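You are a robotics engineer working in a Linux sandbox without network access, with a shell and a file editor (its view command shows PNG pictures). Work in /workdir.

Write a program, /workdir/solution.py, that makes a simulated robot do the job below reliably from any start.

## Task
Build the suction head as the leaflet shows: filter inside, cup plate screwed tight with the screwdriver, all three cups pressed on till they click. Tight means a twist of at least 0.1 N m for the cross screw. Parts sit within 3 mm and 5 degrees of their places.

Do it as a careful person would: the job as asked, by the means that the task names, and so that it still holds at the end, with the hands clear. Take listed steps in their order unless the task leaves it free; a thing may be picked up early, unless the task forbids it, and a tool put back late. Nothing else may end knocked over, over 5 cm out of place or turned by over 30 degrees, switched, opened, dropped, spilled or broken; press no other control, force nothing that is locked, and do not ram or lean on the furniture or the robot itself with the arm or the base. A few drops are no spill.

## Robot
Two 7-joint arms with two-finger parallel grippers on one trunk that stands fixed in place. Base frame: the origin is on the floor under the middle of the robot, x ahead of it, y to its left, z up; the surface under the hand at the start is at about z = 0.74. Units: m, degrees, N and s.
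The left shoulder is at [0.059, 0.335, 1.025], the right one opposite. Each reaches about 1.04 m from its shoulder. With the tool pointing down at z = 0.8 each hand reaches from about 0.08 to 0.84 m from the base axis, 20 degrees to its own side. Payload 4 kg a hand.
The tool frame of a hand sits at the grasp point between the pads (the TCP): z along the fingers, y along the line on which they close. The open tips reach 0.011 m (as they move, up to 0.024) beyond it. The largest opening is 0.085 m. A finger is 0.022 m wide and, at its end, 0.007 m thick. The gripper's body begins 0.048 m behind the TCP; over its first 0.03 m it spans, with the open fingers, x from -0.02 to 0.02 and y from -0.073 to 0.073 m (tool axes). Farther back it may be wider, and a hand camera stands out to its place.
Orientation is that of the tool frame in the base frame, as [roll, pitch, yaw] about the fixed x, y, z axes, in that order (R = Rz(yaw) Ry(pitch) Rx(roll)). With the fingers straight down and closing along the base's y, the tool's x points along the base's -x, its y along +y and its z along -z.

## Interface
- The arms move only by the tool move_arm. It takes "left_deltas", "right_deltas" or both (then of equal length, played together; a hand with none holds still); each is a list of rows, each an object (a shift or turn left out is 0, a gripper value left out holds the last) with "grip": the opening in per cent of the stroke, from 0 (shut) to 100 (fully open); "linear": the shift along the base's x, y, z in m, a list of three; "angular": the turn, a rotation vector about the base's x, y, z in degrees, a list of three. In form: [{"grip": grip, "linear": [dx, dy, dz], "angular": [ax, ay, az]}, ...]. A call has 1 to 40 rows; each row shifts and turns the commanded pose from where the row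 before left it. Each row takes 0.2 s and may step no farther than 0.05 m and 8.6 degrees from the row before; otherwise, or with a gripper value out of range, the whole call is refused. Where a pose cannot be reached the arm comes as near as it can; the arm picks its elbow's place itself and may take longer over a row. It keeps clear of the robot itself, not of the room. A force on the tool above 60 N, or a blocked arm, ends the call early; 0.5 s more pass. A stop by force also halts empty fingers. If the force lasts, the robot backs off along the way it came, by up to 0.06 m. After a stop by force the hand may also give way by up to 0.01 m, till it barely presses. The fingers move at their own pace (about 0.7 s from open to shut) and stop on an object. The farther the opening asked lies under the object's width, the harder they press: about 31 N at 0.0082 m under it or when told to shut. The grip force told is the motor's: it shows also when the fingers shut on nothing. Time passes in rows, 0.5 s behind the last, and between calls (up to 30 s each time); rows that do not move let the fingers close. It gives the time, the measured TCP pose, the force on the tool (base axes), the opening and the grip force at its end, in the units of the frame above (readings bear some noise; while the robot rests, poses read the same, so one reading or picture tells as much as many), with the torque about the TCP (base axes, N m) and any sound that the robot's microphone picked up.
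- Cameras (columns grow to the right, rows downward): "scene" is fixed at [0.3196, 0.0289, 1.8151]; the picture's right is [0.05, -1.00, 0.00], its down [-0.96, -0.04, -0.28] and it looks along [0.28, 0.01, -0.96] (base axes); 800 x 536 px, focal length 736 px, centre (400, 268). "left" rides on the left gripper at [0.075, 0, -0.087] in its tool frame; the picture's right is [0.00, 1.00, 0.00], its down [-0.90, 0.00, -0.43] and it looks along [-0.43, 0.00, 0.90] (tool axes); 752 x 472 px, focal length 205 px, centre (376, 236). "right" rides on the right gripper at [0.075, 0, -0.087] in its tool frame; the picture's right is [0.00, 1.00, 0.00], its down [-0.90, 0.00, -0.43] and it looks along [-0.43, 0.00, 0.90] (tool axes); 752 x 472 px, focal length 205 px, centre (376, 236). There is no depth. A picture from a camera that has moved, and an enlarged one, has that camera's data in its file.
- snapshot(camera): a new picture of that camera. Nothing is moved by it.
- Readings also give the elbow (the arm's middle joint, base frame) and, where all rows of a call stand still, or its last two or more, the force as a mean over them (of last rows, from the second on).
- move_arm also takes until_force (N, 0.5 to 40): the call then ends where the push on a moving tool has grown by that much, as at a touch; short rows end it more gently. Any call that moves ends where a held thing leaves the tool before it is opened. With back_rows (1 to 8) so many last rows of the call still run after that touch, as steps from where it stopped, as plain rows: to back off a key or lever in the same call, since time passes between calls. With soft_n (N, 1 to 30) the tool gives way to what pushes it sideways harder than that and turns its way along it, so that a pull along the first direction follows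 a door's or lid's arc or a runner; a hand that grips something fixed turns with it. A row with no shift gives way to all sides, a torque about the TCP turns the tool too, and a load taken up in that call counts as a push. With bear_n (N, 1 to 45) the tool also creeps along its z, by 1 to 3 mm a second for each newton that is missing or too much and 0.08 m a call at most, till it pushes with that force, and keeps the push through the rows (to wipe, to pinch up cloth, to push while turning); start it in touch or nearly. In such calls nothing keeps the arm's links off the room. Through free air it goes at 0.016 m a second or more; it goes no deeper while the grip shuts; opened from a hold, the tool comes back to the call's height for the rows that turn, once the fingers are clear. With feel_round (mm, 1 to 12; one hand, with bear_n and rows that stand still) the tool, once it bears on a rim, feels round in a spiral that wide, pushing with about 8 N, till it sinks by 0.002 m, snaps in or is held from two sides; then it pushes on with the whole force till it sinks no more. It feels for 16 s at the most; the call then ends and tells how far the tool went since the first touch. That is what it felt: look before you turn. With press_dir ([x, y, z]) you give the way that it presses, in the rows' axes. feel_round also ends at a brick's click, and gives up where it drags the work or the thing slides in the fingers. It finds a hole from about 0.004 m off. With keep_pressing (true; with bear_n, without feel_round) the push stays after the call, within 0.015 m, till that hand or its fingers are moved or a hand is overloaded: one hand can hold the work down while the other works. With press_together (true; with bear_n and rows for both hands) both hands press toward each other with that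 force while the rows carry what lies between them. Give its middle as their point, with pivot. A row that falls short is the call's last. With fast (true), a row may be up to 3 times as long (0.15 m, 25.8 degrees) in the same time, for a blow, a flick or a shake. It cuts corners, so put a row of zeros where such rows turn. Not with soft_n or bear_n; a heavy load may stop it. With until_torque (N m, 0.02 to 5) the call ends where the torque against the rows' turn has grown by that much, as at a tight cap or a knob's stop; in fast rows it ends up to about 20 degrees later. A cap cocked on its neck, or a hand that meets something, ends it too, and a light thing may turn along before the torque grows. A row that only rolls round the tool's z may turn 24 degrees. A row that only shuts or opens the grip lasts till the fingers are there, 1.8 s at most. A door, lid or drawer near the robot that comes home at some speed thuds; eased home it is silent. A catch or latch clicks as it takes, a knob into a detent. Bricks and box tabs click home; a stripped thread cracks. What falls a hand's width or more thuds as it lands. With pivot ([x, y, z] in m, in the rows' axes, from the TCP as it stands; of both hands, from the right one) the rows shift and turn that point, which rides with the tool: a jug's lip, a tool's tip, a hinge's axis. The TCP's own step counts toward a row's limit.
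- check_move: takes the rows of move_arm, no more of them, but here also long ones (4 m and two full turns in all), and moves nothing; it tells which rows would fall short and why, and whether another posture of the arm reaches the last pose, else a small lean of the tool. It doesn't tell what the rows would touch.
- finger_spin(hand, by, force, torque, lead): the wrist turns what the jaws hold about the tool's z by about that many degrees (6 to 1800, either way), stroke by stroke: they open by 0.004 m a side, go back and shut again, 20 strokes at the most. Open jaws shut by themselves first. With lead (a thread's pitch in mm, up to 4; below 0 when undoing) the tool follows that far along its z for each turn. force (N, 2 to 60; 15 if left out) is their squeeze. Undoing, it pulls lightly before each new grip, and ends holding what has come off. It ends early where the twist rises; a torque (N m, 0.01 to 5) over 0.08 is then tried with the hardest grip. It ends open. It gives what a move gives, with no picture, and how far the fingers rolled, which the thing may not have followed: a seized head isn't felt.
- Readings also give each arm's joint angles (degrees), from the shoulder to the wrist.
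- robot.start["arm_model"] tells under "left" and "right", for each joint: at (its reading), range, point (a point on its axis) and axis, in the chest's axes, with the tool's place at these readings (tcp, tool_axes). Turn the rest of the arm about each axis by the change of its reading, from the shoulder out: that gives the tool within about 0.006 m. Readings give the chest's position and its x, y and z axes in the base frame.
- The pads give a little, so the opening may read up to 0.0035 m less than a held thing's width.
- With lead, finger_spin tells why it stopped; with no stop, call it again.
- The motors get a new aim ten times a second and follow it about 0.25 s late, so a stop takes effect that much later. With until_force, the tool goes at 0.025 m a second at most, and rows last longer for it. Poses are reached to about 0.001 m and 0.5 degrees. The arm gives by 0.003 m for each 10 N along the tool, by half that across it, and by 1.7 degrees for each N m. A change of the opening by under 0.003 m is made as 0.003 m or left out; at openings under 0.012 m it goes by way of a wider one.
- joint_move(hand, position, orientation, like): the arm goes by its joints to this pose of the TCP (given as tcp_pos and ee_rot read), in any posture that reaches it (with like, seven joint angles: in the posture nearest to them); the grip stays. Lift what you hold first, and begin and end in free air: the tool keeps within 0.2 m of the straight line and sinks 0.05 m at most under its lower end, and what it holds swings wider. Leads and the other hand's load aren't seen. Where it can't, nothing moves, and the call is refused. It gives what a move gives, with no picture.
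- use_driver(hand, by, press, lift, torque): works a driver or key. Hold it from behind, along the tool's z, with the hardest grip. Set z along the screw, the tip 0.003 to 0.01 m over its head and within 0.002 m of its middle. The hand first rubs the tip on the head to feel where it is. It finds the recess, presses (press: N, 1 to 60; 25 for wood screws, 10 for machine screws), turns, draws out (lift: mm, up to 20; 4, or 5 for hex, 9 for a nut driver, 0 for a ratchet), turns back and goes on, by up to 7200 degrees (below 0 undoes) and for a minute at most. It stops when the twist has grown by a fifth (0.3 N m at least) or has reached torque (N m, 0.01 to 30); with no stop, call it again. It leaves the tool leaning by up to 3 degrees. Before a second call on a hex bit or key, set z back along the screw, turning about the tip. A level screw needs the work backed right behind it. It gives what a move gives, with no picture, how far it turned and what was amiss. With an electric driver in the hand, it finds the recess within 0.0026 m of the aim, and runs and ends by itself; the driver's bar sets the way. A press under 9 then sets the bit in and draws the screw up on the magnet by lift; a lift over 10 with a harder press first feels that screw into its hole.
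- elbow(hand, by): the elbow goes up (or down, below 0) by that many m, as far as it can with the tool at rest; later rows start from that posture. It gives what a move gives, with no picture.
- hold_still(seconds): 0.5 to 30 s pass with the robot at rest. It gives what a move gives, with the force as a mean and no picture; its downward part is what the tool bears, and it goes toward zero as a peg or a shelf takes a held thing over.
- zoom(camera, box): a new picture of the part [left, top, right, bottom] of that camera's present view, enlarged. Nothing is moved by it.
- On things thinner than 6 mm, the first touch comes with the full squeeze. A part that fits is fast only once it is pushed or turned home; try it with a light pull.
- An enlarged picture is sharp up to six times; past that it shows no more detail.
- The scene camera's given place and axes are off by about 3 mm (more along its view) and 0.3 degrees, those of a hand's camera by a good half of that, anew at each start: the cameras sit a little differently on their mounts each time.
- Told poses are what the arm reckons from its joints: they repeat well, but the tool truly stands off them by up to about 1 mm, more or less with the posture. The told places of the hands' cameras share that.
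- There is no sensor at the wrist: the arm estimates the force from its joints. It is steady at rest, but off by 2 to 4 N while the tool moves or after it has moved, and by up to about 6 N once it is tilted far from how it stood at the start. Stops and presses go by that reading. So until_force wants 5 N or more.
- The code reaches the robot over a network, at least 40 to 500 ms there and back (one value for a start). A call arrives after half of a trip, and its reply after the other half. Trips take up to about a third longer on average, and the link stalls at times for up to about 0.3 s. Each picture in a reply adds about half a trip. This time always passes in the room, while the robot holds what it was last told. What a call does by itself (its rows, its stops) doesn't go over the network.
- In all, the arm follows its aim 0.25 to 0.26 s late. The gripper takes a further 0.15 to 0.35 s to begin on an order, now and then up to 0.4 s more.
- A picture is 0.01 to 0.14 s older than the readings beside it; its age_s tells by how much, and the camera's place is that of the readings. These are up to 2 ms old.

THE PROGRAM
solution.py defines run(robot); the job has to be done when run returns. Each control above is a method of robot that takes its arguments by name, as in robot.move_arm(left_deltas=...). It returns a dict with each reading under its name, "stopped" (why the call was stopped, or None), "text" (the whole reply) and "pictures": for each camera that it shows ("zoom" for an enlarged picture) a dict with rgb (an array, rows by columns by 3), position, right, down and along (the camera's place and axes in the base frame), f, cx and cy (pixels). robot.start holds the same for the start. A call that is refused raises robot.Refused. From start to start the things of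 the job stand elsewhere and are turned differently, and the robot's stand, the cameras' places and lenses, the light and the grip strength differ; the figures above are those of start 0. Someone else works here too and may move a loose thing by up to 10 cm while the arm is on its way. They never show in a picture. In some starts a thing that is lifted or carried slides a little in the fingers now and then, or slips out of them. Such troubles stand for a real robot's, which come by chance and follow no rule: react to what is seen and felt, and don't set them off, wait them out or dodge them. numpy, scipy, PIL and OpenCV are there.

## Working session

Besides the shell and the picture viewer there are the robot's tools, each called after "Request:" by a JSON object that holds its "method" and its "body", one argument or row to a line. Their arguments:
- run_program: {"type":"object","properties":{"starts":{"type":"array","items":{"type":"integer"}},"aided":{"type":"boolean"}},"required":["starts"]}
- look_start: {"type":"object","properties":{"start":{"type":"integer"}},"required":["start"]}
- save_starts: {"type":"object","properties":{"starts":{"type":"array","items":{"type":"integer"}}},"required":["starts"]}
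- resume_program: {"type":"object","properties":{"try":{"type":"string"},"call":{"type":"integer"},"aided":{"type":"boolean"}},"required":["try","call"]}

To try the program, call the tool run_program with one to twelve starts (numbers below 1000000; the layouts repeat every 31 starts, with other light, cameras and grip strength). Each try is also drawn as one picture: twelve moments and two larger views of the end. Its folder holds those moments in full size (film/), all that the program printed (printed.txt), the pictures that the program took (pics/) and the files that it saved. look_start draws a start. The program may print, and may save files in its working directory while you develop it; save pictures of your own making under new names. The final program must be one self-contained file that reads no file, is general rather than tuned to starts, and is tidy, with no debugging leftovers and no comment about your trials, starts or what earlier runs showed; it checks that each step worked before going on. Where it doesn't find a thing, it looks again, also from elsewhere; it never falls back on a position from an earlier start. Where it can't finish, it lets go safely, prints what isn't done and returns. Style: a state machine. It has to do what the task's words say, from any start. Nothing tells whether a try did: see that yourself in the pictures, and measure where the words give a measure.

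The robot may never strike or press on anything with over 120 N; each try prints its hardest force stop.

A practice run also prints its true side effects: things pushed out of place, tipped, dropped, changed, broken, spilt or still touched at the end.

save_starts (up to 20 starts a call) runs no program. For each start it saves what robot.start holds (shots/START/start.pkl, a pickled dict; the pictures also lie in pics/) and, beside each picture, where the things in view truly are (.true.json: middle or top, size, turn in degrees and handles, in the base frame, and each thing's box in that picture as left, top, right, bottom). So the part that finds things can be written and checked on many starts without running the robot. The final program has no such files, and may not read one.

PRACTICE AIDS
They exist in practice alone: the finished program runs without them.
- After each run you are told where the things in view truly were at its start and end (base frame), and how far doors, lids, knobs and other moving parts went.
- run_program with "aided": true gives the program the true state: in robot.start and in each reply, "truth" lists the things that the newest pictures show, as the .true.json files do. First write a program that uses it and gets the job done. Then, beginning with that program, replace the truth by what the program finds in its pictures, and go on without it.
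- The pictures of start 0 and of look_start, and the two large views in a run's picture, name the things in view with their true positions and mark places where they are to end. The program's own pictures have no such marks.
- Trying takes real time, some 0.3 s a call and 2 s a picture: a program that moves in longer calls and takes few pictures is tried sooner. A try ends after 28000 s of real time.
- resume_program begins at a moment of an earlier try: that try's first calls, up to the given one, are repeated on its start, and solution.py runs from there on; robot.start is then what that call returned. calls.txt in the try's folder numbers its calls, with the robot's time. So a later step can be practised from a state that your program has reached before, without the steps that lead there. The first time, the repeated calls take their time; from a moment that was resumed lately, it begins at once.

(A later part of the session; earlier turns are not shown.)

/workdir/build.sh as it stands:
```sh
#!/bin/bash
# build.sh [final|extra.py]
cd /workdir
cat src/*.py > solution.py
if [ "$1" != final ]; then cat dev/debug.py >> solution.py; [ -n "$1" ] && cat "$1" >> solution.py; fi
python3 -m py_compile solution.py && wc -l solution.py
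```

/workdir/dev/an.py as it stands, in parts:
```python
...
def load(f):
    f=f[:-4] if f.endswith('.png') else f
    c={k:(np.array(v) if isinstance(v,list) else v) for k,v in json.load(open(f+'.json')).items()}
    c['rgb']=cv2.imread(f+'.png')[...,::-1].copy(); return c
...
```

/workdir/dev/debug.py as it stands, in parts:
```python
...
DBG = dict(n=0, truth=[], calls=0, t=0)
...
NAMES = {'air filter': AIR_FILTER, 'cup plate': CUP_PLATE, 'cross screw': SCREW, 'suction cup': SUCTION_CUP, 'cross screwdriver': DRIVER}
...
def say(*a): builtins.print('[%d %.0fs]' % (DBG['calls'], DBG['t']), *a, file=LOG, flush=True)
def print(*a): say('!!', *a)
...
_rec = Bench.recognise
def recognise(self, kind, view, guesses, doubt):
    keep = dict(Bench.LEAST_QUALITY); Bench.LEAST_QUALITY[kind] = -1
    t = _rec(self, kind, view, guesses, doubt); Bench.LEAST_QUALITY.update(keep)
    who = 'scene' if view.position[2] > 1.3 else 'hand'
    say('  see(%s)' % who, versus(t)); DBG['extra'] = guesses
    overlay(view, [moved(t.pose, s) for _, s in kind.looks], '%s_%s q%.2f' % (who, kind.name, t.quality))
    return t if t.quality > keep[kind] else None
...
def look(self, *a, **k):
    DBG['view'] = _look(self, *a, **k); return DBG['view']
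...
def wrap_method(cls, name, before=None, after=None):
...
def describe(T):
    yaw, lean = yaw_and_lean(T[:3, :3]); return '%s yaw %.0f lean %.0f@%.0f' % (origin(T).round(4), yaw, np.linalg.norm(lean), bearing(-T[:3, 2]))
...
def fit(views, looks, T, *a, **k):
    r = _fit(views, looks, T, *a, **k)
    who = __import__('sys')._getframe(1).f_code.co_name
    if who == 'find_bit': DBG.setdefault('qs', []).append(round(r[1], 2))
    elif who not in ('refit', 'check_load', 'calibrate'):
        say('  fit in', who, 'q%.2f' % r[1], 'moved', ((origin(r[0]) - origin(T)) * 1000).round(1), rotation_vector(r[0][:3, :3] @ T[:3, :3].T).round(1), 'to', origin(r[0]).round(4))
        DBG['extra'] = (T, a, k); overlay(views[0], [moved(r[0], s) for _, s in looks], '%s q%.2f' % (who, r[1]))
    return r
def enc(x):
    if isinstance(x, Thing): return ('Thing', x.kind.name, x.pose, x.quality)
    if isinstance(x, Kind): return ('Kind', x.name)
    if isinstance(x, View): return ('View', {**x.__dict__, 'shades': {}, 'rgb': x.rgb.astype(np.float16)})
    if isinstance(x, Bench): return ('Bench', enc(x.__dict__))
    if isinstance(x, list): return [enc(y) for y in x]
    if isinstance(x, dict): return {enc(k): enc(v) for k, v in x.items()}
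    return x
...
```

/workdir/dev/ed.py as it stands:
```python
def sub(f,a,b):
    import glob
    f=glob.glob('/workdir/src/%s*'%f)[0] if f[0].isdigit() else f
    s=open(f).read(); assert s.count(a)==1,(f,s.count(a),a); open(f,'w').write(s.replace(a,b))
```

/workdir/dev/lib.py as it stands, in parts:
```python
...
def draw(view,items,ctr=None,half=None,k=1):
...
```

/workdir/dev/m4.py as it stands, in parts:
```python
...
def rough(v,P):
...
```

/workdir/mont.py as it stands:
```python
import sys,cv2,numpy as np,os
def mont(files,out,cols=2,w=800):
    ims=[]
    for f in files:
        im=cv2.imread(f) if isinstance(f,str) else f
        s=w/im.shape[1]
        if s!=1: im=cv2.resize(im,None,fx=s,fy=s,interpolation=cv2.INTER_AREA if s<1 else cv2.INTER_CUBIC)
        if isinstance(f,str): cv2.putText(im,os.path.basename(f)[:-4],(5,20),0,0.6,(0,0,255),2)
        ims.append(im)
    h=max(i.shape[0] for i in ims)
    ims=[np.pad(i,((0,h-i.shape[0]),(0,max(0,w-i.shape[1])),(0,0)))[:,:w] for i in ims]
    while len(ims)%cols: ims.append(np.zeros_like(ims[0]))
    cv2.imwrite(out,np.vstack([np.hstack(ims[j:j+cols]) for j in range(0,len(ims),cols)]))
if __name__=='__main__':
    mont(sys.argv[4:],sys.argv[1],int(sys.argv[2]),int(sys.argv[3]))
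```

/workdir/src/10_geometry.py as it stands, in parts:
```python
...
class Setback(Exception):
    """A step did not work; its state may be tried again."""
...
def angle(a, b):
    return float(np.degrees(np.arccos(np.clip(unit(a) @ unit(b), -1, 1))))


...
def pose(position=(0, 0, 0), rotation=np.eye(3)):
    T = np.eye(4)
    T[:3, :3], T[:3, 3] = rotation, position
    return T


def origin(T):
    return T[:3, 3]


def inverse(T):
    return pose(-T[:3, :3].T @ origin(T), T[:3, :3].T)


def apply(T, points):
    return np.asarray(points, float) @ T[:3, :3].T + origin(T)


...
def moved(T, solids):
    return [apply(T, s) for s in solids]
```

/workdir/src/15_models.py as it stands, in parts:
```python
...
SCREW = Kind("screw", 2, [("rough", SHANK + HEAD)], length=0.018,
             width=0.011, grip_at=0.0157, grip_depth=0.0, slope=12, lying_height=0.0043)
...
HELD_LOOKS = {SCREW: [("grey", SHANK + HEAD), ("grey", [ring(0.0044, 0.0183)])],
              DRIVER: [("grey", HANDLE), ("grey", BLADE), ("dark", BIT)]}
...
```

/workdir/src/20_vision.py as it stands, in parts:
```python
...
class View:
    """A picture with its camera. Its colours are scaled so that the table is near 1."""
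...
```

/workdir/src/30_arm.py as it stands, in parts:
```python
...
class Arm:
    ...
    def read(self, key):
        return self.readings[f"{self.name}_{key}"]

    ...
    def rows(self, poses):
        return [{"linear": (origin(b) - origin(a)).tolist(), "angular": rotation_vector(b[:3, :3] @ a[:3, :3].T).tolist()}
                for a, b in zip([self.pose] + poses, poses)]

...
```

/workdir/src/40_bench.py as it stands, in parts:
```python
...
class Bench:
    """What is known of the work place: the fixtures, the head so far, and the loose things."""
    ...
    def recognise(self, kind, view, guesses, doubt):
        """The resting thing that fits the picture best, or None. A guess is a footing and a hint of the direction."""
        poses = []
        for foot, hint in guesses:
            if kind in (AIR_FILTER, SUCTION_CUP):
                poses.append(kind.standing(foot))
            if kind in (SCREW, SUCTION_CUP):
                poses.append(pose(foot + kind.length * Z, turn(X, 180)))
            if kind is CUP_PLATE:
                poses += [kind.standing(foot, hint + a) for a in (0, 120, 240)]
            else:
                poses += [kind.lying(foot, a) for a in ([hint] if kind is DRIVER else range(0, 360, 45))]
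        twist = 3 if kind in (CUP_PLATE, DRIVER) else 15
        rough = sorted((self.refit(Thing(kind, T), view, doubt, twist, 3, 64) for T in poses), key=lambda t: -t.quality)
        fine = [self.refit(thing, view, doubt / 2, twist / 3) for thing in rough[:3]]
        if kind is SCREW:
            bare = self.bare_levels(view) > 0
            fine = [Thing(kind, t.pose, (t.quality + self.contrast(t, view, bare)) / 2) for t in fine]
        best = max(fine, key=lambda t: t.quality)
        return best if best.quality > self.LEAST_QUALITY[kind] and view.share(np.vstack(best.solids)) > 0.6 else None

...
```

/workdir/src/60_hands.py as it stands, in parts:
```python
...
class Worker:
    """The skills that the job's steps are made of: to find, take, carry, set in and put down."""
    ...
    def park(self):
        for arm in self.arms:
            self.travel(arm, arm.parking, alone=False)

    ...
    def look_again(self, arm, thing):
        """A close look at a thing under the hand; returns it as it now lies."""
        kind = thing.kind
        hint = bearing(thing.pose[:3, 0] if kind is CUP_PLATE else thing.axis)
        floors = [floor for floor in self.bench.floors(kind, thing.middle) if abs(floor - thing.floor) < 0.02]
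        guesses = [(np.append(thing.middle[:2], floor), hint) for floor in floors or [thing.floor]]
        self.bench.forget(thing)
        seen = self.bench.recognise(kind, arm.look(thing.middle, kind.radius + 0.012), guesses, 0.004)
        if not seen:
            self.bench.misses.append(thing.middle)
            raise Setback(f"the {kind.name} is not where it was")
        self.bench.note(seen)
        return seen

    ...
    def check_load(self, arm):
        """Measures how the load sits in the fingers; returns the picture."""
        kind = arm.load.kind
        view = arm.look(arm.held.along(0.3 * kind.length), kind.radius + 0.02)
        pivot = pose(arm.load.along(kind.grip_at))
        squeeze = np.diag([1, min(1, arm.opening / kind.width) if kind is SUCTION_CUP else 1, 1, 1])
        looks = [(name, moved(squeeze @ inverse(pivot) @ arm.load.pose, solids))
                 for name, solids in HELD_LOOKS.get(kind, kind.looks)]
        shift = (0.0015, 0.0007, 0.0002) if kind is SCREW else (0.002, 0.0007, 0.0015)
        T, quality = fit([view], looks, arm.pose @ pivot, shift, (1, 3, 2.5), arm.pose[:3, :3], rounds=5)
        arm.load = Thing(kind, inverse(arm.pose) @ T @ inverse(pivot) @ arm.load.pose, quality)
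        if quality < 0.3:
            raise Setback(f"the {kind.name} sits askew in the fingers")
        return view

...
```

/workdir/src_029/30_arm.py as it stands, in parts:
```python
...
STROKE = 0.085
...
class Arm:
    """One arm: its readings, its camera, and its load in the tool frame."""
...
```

```bash
cd /workdir; cat > /tmp/e3.py <<'E'
exec(open('/workdir/dev/ed.py').read())
sub('40', '''    def recognise(self, kind, view, guesses, doubt):
        """The resting thing that fits the picture best, or None. A guess is a footing and a hint of the direction."""
        poses = []
''', '''    def recognise(self, kind, view, guesses, doubt, before=None):
        """The resting thing that fits the picture best, or None; in doubt it lies or stands as it was seen before.

        A guess is a footing and a hint of the direction.
        """
        def merit(thing):
            return thing.quality + (0.08 if before and before.lies == thing.lies else 0)

        poses = []
''')
sub('40', "for T in poses), key=lambda t: -t.quality)", "for T in poses), key=merit)")
sub('40', "for thing in rough[:3]]", "for thing in rough[-3:]]")
sub('40', "best = max(fine, key=lambda t: t.quality)", "best = max(fine, key=merit)")
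sub('60', "guesses, 0.004)", "guesses, 0.004, thing)")
sub('/workdir/dev/debug.py', "def recognise(self, kind, view, guesses, doubt):", "def recognise(self, kind, view, guesses, doubt, before=None):")
sub('/workdir/dev/debug.py', "t = _rec(self, kind, view, guesses, doubt); Bench.LEAST_QUALITY.update(keep)", "t = _rec(self, kind, view, guesses, doubt, before); Bench.LEAST_QUALITY.update(keep)\n    if t is None: return say('  see: hidden', kind.name)")
sub('/workdir/dev/debug.py', "DBG['extra'] = guesses\n", "DBG['extra'] = (guesses, enc(self), enc(before))\n")
E
python3 /tmp/e3.py; cat > dev/d4.py <<'E'
exec(open('/workdir/dev/lib.py').read())
def view_of(d):
    v=View.__new__(View); v.__dict__.update(d['view']); v.rgb=v.rgb.astype(np.float32); return v
ims=[]
for f in sorted(glob.glob('/workdir/runs/02[2-9]*/dbg/*load_screw.pkl')):
    d=pickle.load(open(f,'rb')); v=view_of(d); P,hold,op=d['extra']
    pivot=pose(apply(hold,SCREW.grip_at*Z)); M=inverse(pivot)@hold
    tr=min([u for u in d['truth'] if 'screw'==u['name'][-5:]],key=lambda u:np.linalg.norm(np.array(u['centre'])-apply(P@hold,0.009*Z)))
    s=f.split('/')[3][:3]+'_'+f.split('/')[3][9:]+' t%d'%tr['tilt']
    looks=[(n,moved(M,so)) for n,so in HELD_LOOKS[SCREW]]
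    for sh,tw in (((0.0015,0.0007,0.0002),(1,3,2.5)),((0.001,0.0003,0.0002),(0.5,2,1))):
        T,q=fit([v],looks,P@pivot,sh,tw,P[:3,:3],rounds=5,tries=240)
        s+=' | q%.2f %s %.0f'%(q,((apply(T@M,0.009*Z)-tr['centre'])*1000).round(1),angle((T@M)[:3,2],Z))
    ims.append(draw(v,[moved(T,so) for _,so in looks],origin(T),0.014,230))
    print(s)
mont(ims,'/workdir/v/a.png',8,230)
E
python3 dev/d4.py
```

```text
022_0 t1 | q0.54 [-0.7  0.8 -1.3] 1 | q0.54 [-0.8  0.8 -1.3] 1
022_0 t7 | q0.45 [-0.8  0.2 -0.8] 7 | q0.38 [-1.3  0.2 -0.8] 4
022_1 t2 | q0.46 [0.2 0.8 0.3] 2 | q0.46 [0.2 0.8 0.3] 2
022_1 t2 | q0.43 [-0.6 -1.3 -2.6] 2 | q0.43 [-0.6 -1.3 -2.6] 2
022_2 t5 | q0.48 [-1.1 -0.9  0.8] 1 | q0.49 [-1.1 -0.9  0.8] 1
022_2 t3 | q0.51 [-0.7  0.6 -0.2] 3 | q0.50 [-0.8  0.6 -0.1] 3
022_3 t1 | q0.51 [ 0.5  1.  -0.8] 1 | q0.51 [ 0.5  1.  -0.8] 1
022_3 t2 | q0.45 [ 0.4 -0.6  1.2] 2 | q0.44 [ 0.4 -0.7  1.3] 2
025_0 t1 | q0.50 [-0.3  0.7 -2.8] 1 | q0.50 [-0.3  0.7 -2.8] 1
025_10 t1 | q0.42 [-0.1 -0.6 -1.1] 1 | q0.42 [-0.1 -0.6 -1.1] 1
025_10 t6 | q0.47 [ 0.6 -0.7 -0.7] 6 | q0.40 [ 0.2 -0.8 -0.7] 3
025_10 t1 | q0.44 [ 0.4  1.2 -1.7] 2 | q0.44 [ 0.4  1.2 -1.7] 2
025_10 t1 | q0.54 [ 0.   1.5 -0.6] 1 | q0.54 [ 0.   1.4 -0.7] 1
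025_3 t1 | q0.46 [0.4 1.  0.1] 1 | q0.46 [0.4 1.  0.1] 1
025_3 t3 | q0.50 [ 1.1 -0.7  1. ] 3 | q0.49 [ 1.1 -0.7  1. ] 3
029_0 t2 | q0.56 [-0.3  0.6 -1.3] 2 | q0.56 [-0.4  0.6 -1.3] 2
029_0 t1 | q0.47 [-1.7  0.4  0.2] 2 | q0.29 [-1.4  0.3  0.2] 3
029_1 t1 | q0.66 [-0.4  1.5 -0.4] 1 | q0.66 [-0.4  1.5 -0.3] 1
029_1 t1 | q0.29 [-0.9 -1.4 -2.4] 7 | q0.43 [-0.4 -1.6 -1.8] 1
029_1 t0 | q0.27 [-1.  -0.8 -3. ] 5 | q0.45 [-0.6 -1.3 -2. ] 0
029_1 t1 | q0.47 [-0.3 -0.8 -1.5] 2 | q0.47 [-0.3 -0.8 -1.5] 2
029_2 t2 | q0.48 [-0.3  0.1 -0.9] 2 | q0.48 [-0.3  0.2 -0.9] 2
029_4 t4 | q0.36 [ 1.1 -0.5 -1.7] 4 | q0.25 [ 1.  -0.4 -1.6] 2
029_4 t1 | q0.51 [-0.5 -0.   0.5] 1 | q0.51 [-0.5  0.   0.5] 1
029_5 t1 | q0.59 [ 0.3  0.8 -1.8] 1 | q0.59 [ 0.3  0.8 -1.7] 1
029_5 t1 | q0.51 [ 0.   0.2 -0.4] 1 | q0.52 [ 0.   0.1 -0.3] 1
029_6 t1 | q0.57 [0.6 0.7 1.2] 1 | q0.57 [0.6 0.7 1.2] 1
029_6 t1 | q0.51 [1.3 1.1 0.6] 1 | q0.51 [1.3 1.2 0.6] 1
029_6 t0 | q0.49 [ 1.1  0.2 -0.8] 1 | q0.30 [ 0.2  0.5 -2.6] 1
029_7 t3 | q0.49 [-0.5  0.8 -0.6] 3 | q0.50 [-0.5  0.7 -0.8] 2
029_7 t2 | q0.48 [ 0.3 -1.7 -1.5] 2 | q0.48 [ 0.3 -1.7 -1.4] 2
029_8 t1 | q0.43 [ 0.1 -0.8 -0.4] 1 | q0.43 [ 0.1 -0.8 -0.4] 1
029_8 t102 | q0.29 [ 1.2 -3.  -8.1] 2 | q0.22 [ 1.2 -3.3 -3.5] 4
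```

View /workdir/v/a.png

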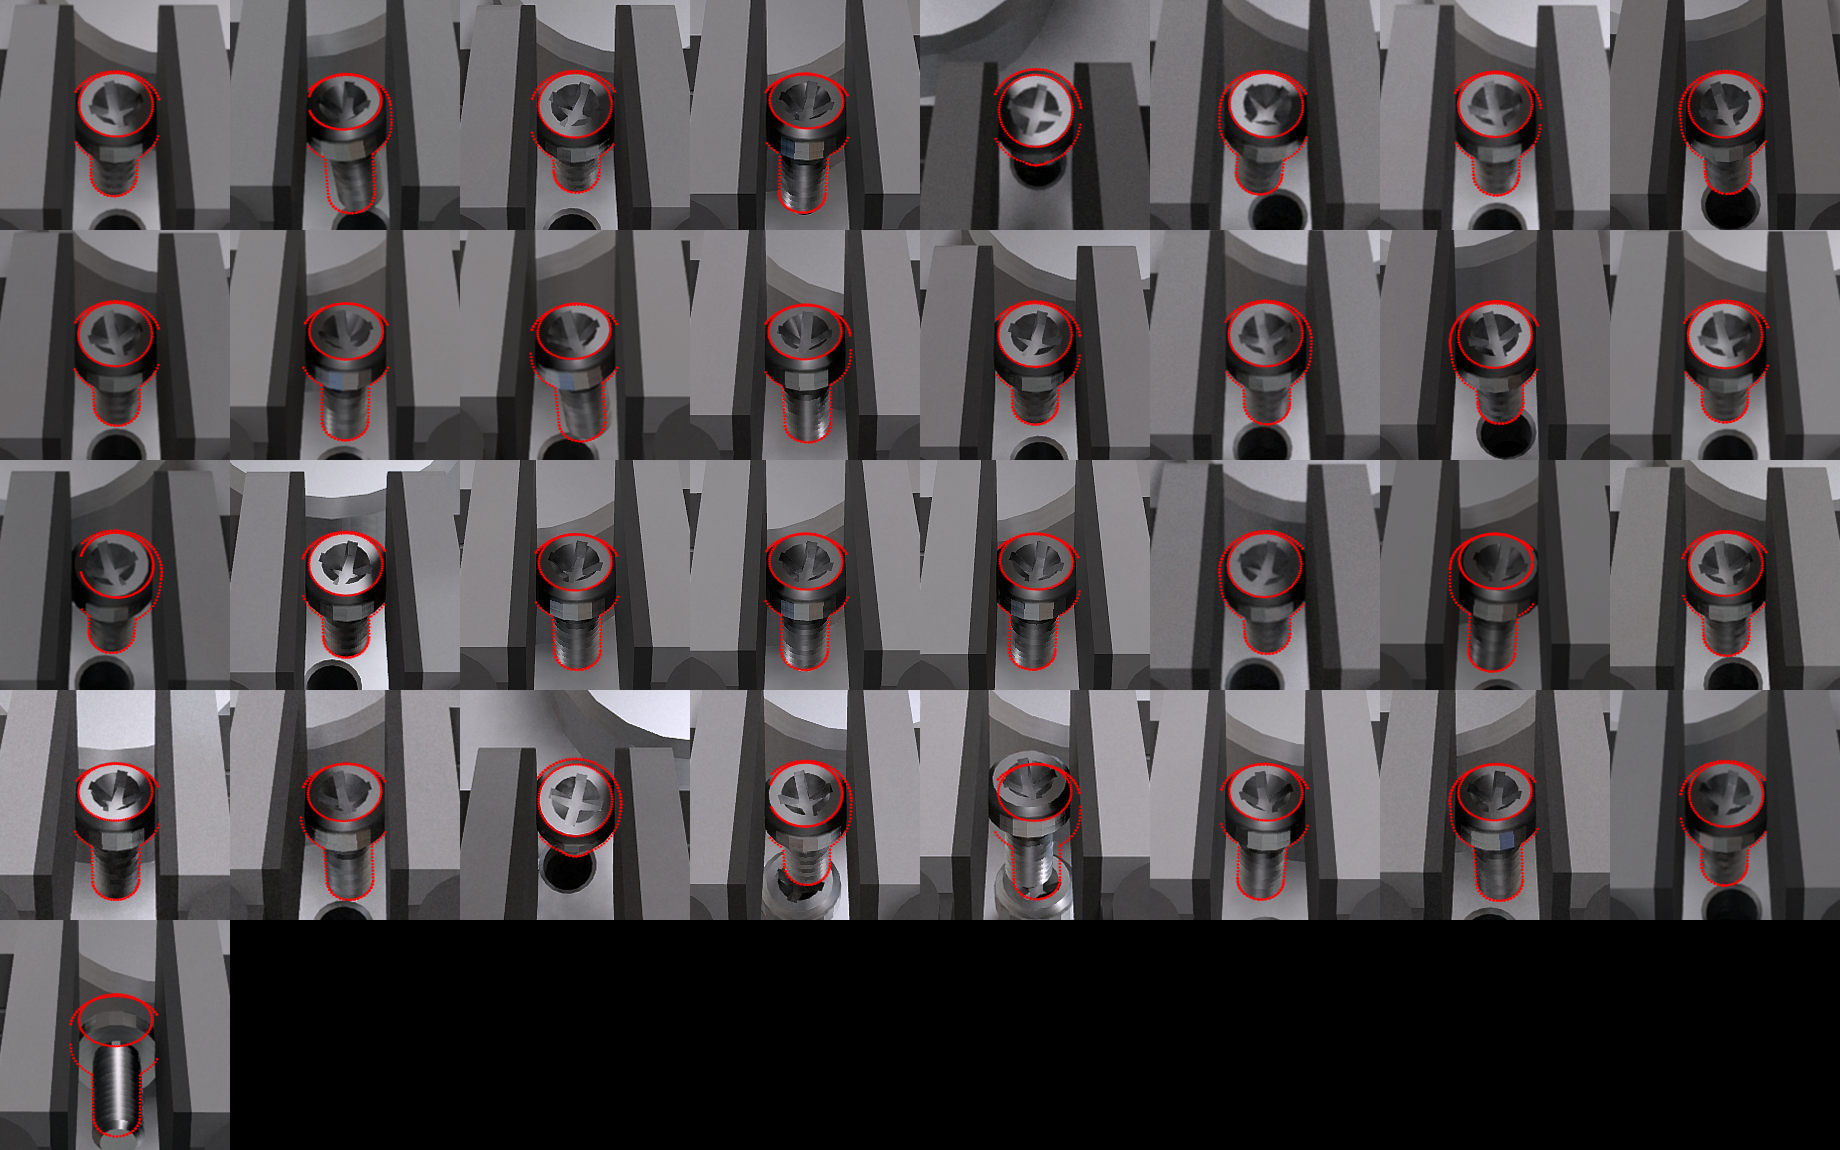

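```bash
cd /workdir; cat > /tmp/e4.py <<'E'
exec(open('/workdir/dev/ed.py').read())
sub('60', '''        shift = (0.0015, 0.0007, 0.0002) if kind is SCREW else (0.002, 0.0007, 0.0015)
        T, quality = fit([view], looks, arm.pose @ pivot, shift, (1, 3, 2.5), arm.pose[:3, :3], rounds=5)
''', '''        shift = np.array((0.0015, 0.0007, 0.0002) if kind is SCREW else (0.002, 0.0007, 0.0015))
        T, quality = max((fit([view], looks, arm.pose @ pivot, k * shift, k * np.array((1, 3, 2.5)), arm.pose[:3, :3], rounds=5)
                          for k in (0.5, 1, 1.5)), key=lambda result: result[1])
''')
sub('60', '''        if quality < 0.3:
            raise Setback(f"the {kind.name} sits askew''', '''        if quality < 0.33:
            raise Setback(f"the {kind.name} sits askew''')
sub('/workdir/dev/debug.py', "elif who not in ('refit', 'check_load', 'calibrate'):", "elif who not in ('refit', 'check_load', 'calibrate', '<genexpr>'):")
E
python3 /tmp/e4.py; cat > dev/inject.py <<'E'

# ---- test harness: lets go of loads during carries
import random
DROP = dict(p=0.6, most={'filter': 1, 'plate': 1, 'screw': 3, 'cup': 3, 'screwdriver': 2}, n=Counter(), skip_drive=True)
RND = random.Random()
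_play = Arm.play
def play(self, rows, **options):
    way = sum(np.linalg.norm(r.get('linear', [0])) for r in rows)
    if self.load and not options and way > 0.06 and len(rows) > 8:
        name = self.load.kind.name
        if DROP['n'][name] < DROP['most'][name] and RND.random() < DROP['p'] * (0.6 if len(rows) == 40 else 1):
            DROP['n'][name] += 1
            k = RND.randrange(len(rows)); rows = [dict(r) for r in rows[:k + 5]]
            rows[k]['grip'] = min(100, (max(self.opening, self.load.kind.width) + 0.02) / STROKE * 100)
            load, self.load = self.load, None
            _play(self, rows); say('!! INJECT', name, describe(self.pose)); self.load = load
            return _play(self, [{'grip': 0}])
    return _play(self, rows, **options)
Arm.play = play
def after_slip(job, r):
    job.park(); job.scene.look()
    say('!! LANDED', [(u['name'][-6:], [round(x, 3) for x in u['centre']], u['tilt']) for u in DBG['truth']
                      if job.interrupted and NAMES.get(u['name']) is DBG.get('lost')])
_call = Arm.call
def call(self, tool, **k):
    if self.load: DBG['lost'] = self.load.kind
    return _call(self, tool, **k)
Arm.call = call
wrap_method(Job, 'recover', None, after_slip)
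if DROP['skip_drive']:
    def drive(self, arm, head): pass
    Worker.drive = drive
E
cat > dev/rep.py <<'E'
import sys,glob,re
for d in sorted(glob.glob('/workdir/runs/'+sys.argv[1]),key=lambda d:(d.split('_start')[0],int(d.split('start')[1]))):
    print('==',d.split('/')[-1]); last=None; out=[]
    for l in open(d+'/log.txt'):
        if '!!' in l:
            k=l.split('!!')[1]
            if k==last: out[-1][1]+=1
            else: out.append([re.sub(r' \d+s\] !!',']',l.strip()),1])
            last=k
    for l,n in out: print('  ',l[:int(sys.argv[2]) if len(sys.argv)>2 else 170],'x%d'%n if n>1 else '')
E
./build.sh dev/inject.py
```

```text
1917 solution.py
```

Request:
{"method": "run_program", "body": {
  "starts": [2,5,6,8,9,11,13,14],
  "aided": true
}}

```text
start 2: the program ran to its end; ended at 998 s after 752 calls; force stops 0; side effects: none; picture: runs/030_start2/film.png
truly, at the start (base frame, m): air filter middle [0.743, 0.203, 0.759], turned -152.0 degrees; cup plate middle [0.496, 0.133, 0.755], turned 95.0 degrees; cross screw middle [0.69, 0.14, 0.744], turned -111.0 degrees; cross screw middle [0.647, -0.328, 0.744], turned -75.0 degrees; suction cup middle [0.753, 0.137, 0.758], turned -82.0 degrees; suction cup middle [0.477, -0.003, 0.758], turned -123.0 degrees; suction cup middle [0.707, -0.287, 0.758], turned -116.0 degrees; cross screwdriver middle [0.525, -0.177, 0.755], turned -66.0 degrees
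truly, at the end (base frame, m): cup plate middle [0.496, 0.133, 0.755], turned 95.0 degrees; cross screw middle [0.69, 0.14, 0.744], turned -111.0 degrees; cross screw middle [0.647, -0.328, 0.744], turned -75.0 degrees; suction cup middle [0.753, 0.137, 0.758], turned -82.0 degrees; suction cup middle [0.477, -0.003, 0.758], turned -123.0 degrees; suction cup middle [0.707, -0.287, 0.758], turned -116.0 degrees

start 5: the program ran to its end; ended at 1129 s after 795 calls; force stops 0; side effects: none; picture: runs/030_start5/film.png
truly, at the start (base frame, m): air filter middle [0.714, 0.265, 0.759], turned -138.0 degrees; cup plate middle [0.684, 0.53, 0.755], turned -91.0 degrees; cross screw middle [0.533, -0.074, 0.744], turned 120.0 degrees; cross screw middle [0.733, 0.124, 0.744], turned 154.0 degrees; suction cup middle [0.747, -0.019, 0.758], turned -118.0 degrees; suction cup middle [0.677, 0.12, 0.758], turned 30.0 degrees; suction cup middle [0.715, -0.132, 0.758], turned -43.0 degrees; cross screwdriver middle [0.396, 0.013, 0.755], turned -96.0 degrees
truly, at the end (base frame, m): air filter middle [0.6, 0.19, 0.81], turned -140.0 degrees; cup plate middle [0.585, 0.19, 0.83], turned -90.0 degrees; cross screw middle [0.6, 0.225, 0.824], turned 90.0 degrees; cross screw middle [0.6, 0.155, 0.824], turned -88.0 degrees; suction cup middle [0.629, 0.24, 0.846], turned -65.0 degrees; suction cup middle [0.629, 0.14, 0.846], turned -95.0 degrees; suction cup middle [0.542, 0.19, 0.846], turned -121.0 degrees; short divider middle [0.515, -0.885, 0.769], turned -90.0 degrees

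start 6: the program ran to its end; ended at 1387 s after 776 calls; force stops 0; side effects: none; picture: runs/030_start6/film.png
truly, at the start (base frame, m): air filter middle [0.584, 0.269, 0.759], turned 113.0 degrees; cup plate middle [0.576, 0.437, 0.755], turned -150.0 degrees; cross screw middle [0.755, 0.054, 0.744], turned 133.0 degrees; suction cup middle [0.636, -0.246, 0.758], turned 116.0 degrees; suction cup middle [0.652, 0.25, 0.758], turned -58.0 degrees; suction cup middle [0.594, 0.013, 0.758], turned 21.0 degrees; cross screwdriver middle [0.487, -0.062, 0.755], turned -59.0 degrees
truly, at the end (base frame, m): air filter middle [0.6, 0.14, 0.81], turned 113.0 degrees; cup plate middle [0.585, 0.14, 0.83], turned -90.0 degrees; cross screw middle [0.6, 0.175, 0.824], turned 97.0 degrees; cross screw middle [0.473, 0.005, 0.749], turned 129.0 degrees; suction cup middle [0.636, -0.246, 0.758], turned 116.0 degrees; suction cup middle [0.652, 0.25, 0.758], turned -58.0 degrees; suction cup middle [0.594, 0.013, 0.758], turned 21.0 degrees

start 8: the program ran to its end; ended at 1197 s after 772 calls; force stops 0; side effects: none; picture: runs/030_start8/film.png
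truly, at the start (base frame, m): air filter middle [0.507, -0.084, 0.759], turned 53.0 degrees; cup plate middle [0.508, 0.306, 0.755], turned -106.0 degrees; cross screw middle [0.728, -0.012, 0.744], turned 26.0 degrees; cross screw middle [0.508, -0.143, 0.744], turned -119.0 degrees; suction cup middle [0.445, 0.004, 0.758], turned -7.0 degrees; suction cup middle [0.757, 0.044, 0.758], turned 89.0 degrees; suction cup middle [0.744, -0.296, 0.758], turned -63.0 degrees; cross screwdriver middle [0.459, -0.272, 0.755], turned -96.0 degrees
truly, at the end (base frame, m): air filter middle [0.6, -0.01, 0.81], turned 54.0 degrees; cup plate middle [0.585, -0.01, 0.83], turned -90.0 degrees; cross screw middle [0.6, 0.025, 0.824], turned 25.0 degrees; cross screw middle [0.6, -0.045, 0.824], turned -126.0 degrees; suction cup middle [0.629, -0.06, 0.846], turned -167.0 degrees; suction cup middle [0.629, 0.04, 0.846], turned 135.0 degrees; suction cup middle [0.542, -0.01, 0.846], turned -50.0 degrees; cross screwdriver middle [0.463, -0.274, 0.753], turned -92.0 degrees

start 9: the program ran to its end; ended at 633 s after 556 calls; force stops 0; side effects: none; picture: runs/030_start9/film.png
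truly, at the start (base frame, m): air filter middle [0.478, 0.146, 0.759], turned -89.0 degrees; cup plate middle [0.641, 0.266, 0.755], turned 142.0 degrees; cross screw middle [0.483, 0.03, 0.744], turned -11.0 degrees; cross screw middle [0.649, -0.061, 0.744], turned -74.0 degrees; suction cup middle [0.639, -0.114, 0.77], turned 58.0 degrees; suction cup middle [0.704, -0.033, 0.758], turned -18.0 degrees; suction cup middle [0.721, -0.155, 0.758], turned -84.0 degrees; cross screwdriver middle [0.387, -0.095, 0.755], turned -123.0 degrees
truly, at the end (base frame, m): air filter middle [0.6, 0.04, 0.81], turned -89.0 degrees; cup plate middle [0.585, 0.041, 0.83], turned -91.0 degrees; cross screw middle [0.6, 0.005, 0.824], turned -69.0 degrees; cross screw middle [0.649, -0.061, 0.744], turned -74.0 degrees; suction cup middle [0.639, -0.114, 0.77], turned 58.0 degrees; suction cup middle [0.704, -0.033, 0.758], turned -18.0 degrees; suction cup middle [0.721, -0.155, 0.758], turned -84.0 degrees

start 11: the program ran to its end; ended at 483 s after 364 calls; force stops 0; side effects: none; picture: runs/030_start11/film.png
truly, at the start (base frame, m): air filter middle [0.511, 0.042, 0.759], turned -17.0 degrees; cup plate middle [0.585, 0.333, 0.755], turned -112.0 degrees; cross screw middle [0.684, -0.294, 0.744], turned 154.0 degrees; cross screw middle [0.763, 0.098, 0.744], turned -57.0 degrees; suction cup middle [0.74, 0.182, 0.758], turned 56.0 degrees; suction cup middle [0.567, 0.185, 0.756], turned -2.0 degrees; suction cup middle [0.58, -0.065, 0.758], turned -89.0 degrees; cross screwdriver middle [0.466, -0.14, 0.755], turned -112.0 degrees
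truly, at the end (base frame, m): air filter middle [0.602, 0.097, 0.827], turned -17.0 degrees; cup plate middle [0.585, 0.333, 0.755], turned -112.0 degrees; cross screw middle [0.684, -0.294, 0.744], turned 154.0 degrees; cross screw middle [0.763, 0.098, 0.744], turned -57.0 degrees; suction cup middle [0.74, 0.182, 0.758], turned 56.0 degrees; suction cup middle [0.567, 0.185, 0.756], turned -2.0 degrees; suction cup middle [0.58, -0.065, 0.758], turned -89.0 degrees

start 13: the program ran to its end; ended at 949 s after 669 calls; force stops 0; side effects: none; picture: runs/030_start13/film.png
truly, at the start (base frame, m): air filter middle [0.538, 0.141, 0.759], turned 57.0 degrees; cup plate middle [0.727, 0.461, 0.755], turned -16.0 degrees; cross screw middle [0.742, 0.052, 0.744], turned -111.0 degrees; cross screw middle [0.627, 0.015, 0.744], turned 96.0 degrees; suction cup middle [0.702, 0.233, 0.758], turned 125.0 degrees; suction cup middle [0.76, 0.098, 0.758], turned -95.0 degrees; suction cup middle [0.664, -0.082, 0.77], turned -144.0 degrees; cross screwdriver middle [0.518, -0.1, 0.755], turned -87.0 degrees
truly, at the end (base frame, m): air filter middle [0.65, 0.14, 0.81], turned -138.0 degrees; cup plate middle [0.635, 0.14, 0.83], turned -90.0 degrees; cross screw middle [0.712, 0.054, 0.749], turned -158.0 degrees; cross screw middle [0.648, 0.157, 0.854], turned 115.0 degrees; suction cup middle [0.4, 0.04, 0.758], turned 51.0 degrees; suction cup middle [0.38, 0.11, 0.756], turned 76.0 degrees; suction cup middle [0.664, -0.082, 0.77], turned -144.0 degrees

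start 14: the program ran to its end; ended at 1831 s after 1048 calls; force stops 0; side effects: none; picture: runs/030_start14/film.png
truly, at the start (base frame, m): air filter middle [0.71, 0.251, 0.759], turned 130.0 degrees; cup plate middle [0.519, 0.444, 0.755], turned 173.0 degrees; cross screw middle [0.557, 0.03, 0.744], turned -74.0 degrees; cross screw middle [0.511, 0.251, 0.744], turned -146.0 degrees; suction cup middle [0.691, 0.053, 0.758], turned 111.0 degrees; suction cup middle [0.591, -0.17, 0.758], turned 48.0 degrees; suction cup middle [0.47, 0.075, 0.758], turned -115.0 degrees; cross screwdriver middle [0.436, -0.105, 0.755], turned -82.0 degrees
truly, at the end (base frame, m): cup plate middle [0.585, 0.154, 0.84], turned -95.0 degrees; cross screw middle [0.557, 0.03, 0.744], turned -74.0 degrees; cross screw middle [0.511, 0.251, 0.744], turned -146.0 degrees; suction cup middle [0.691, 0.053, 0.758], turned 111.0 degrees; suction cup middle [0.591, -0.17, 0.758], turned 48.0 degrees; suction cup middle [0.47, 0.075, 0.758], turned -115.0 degrees
```

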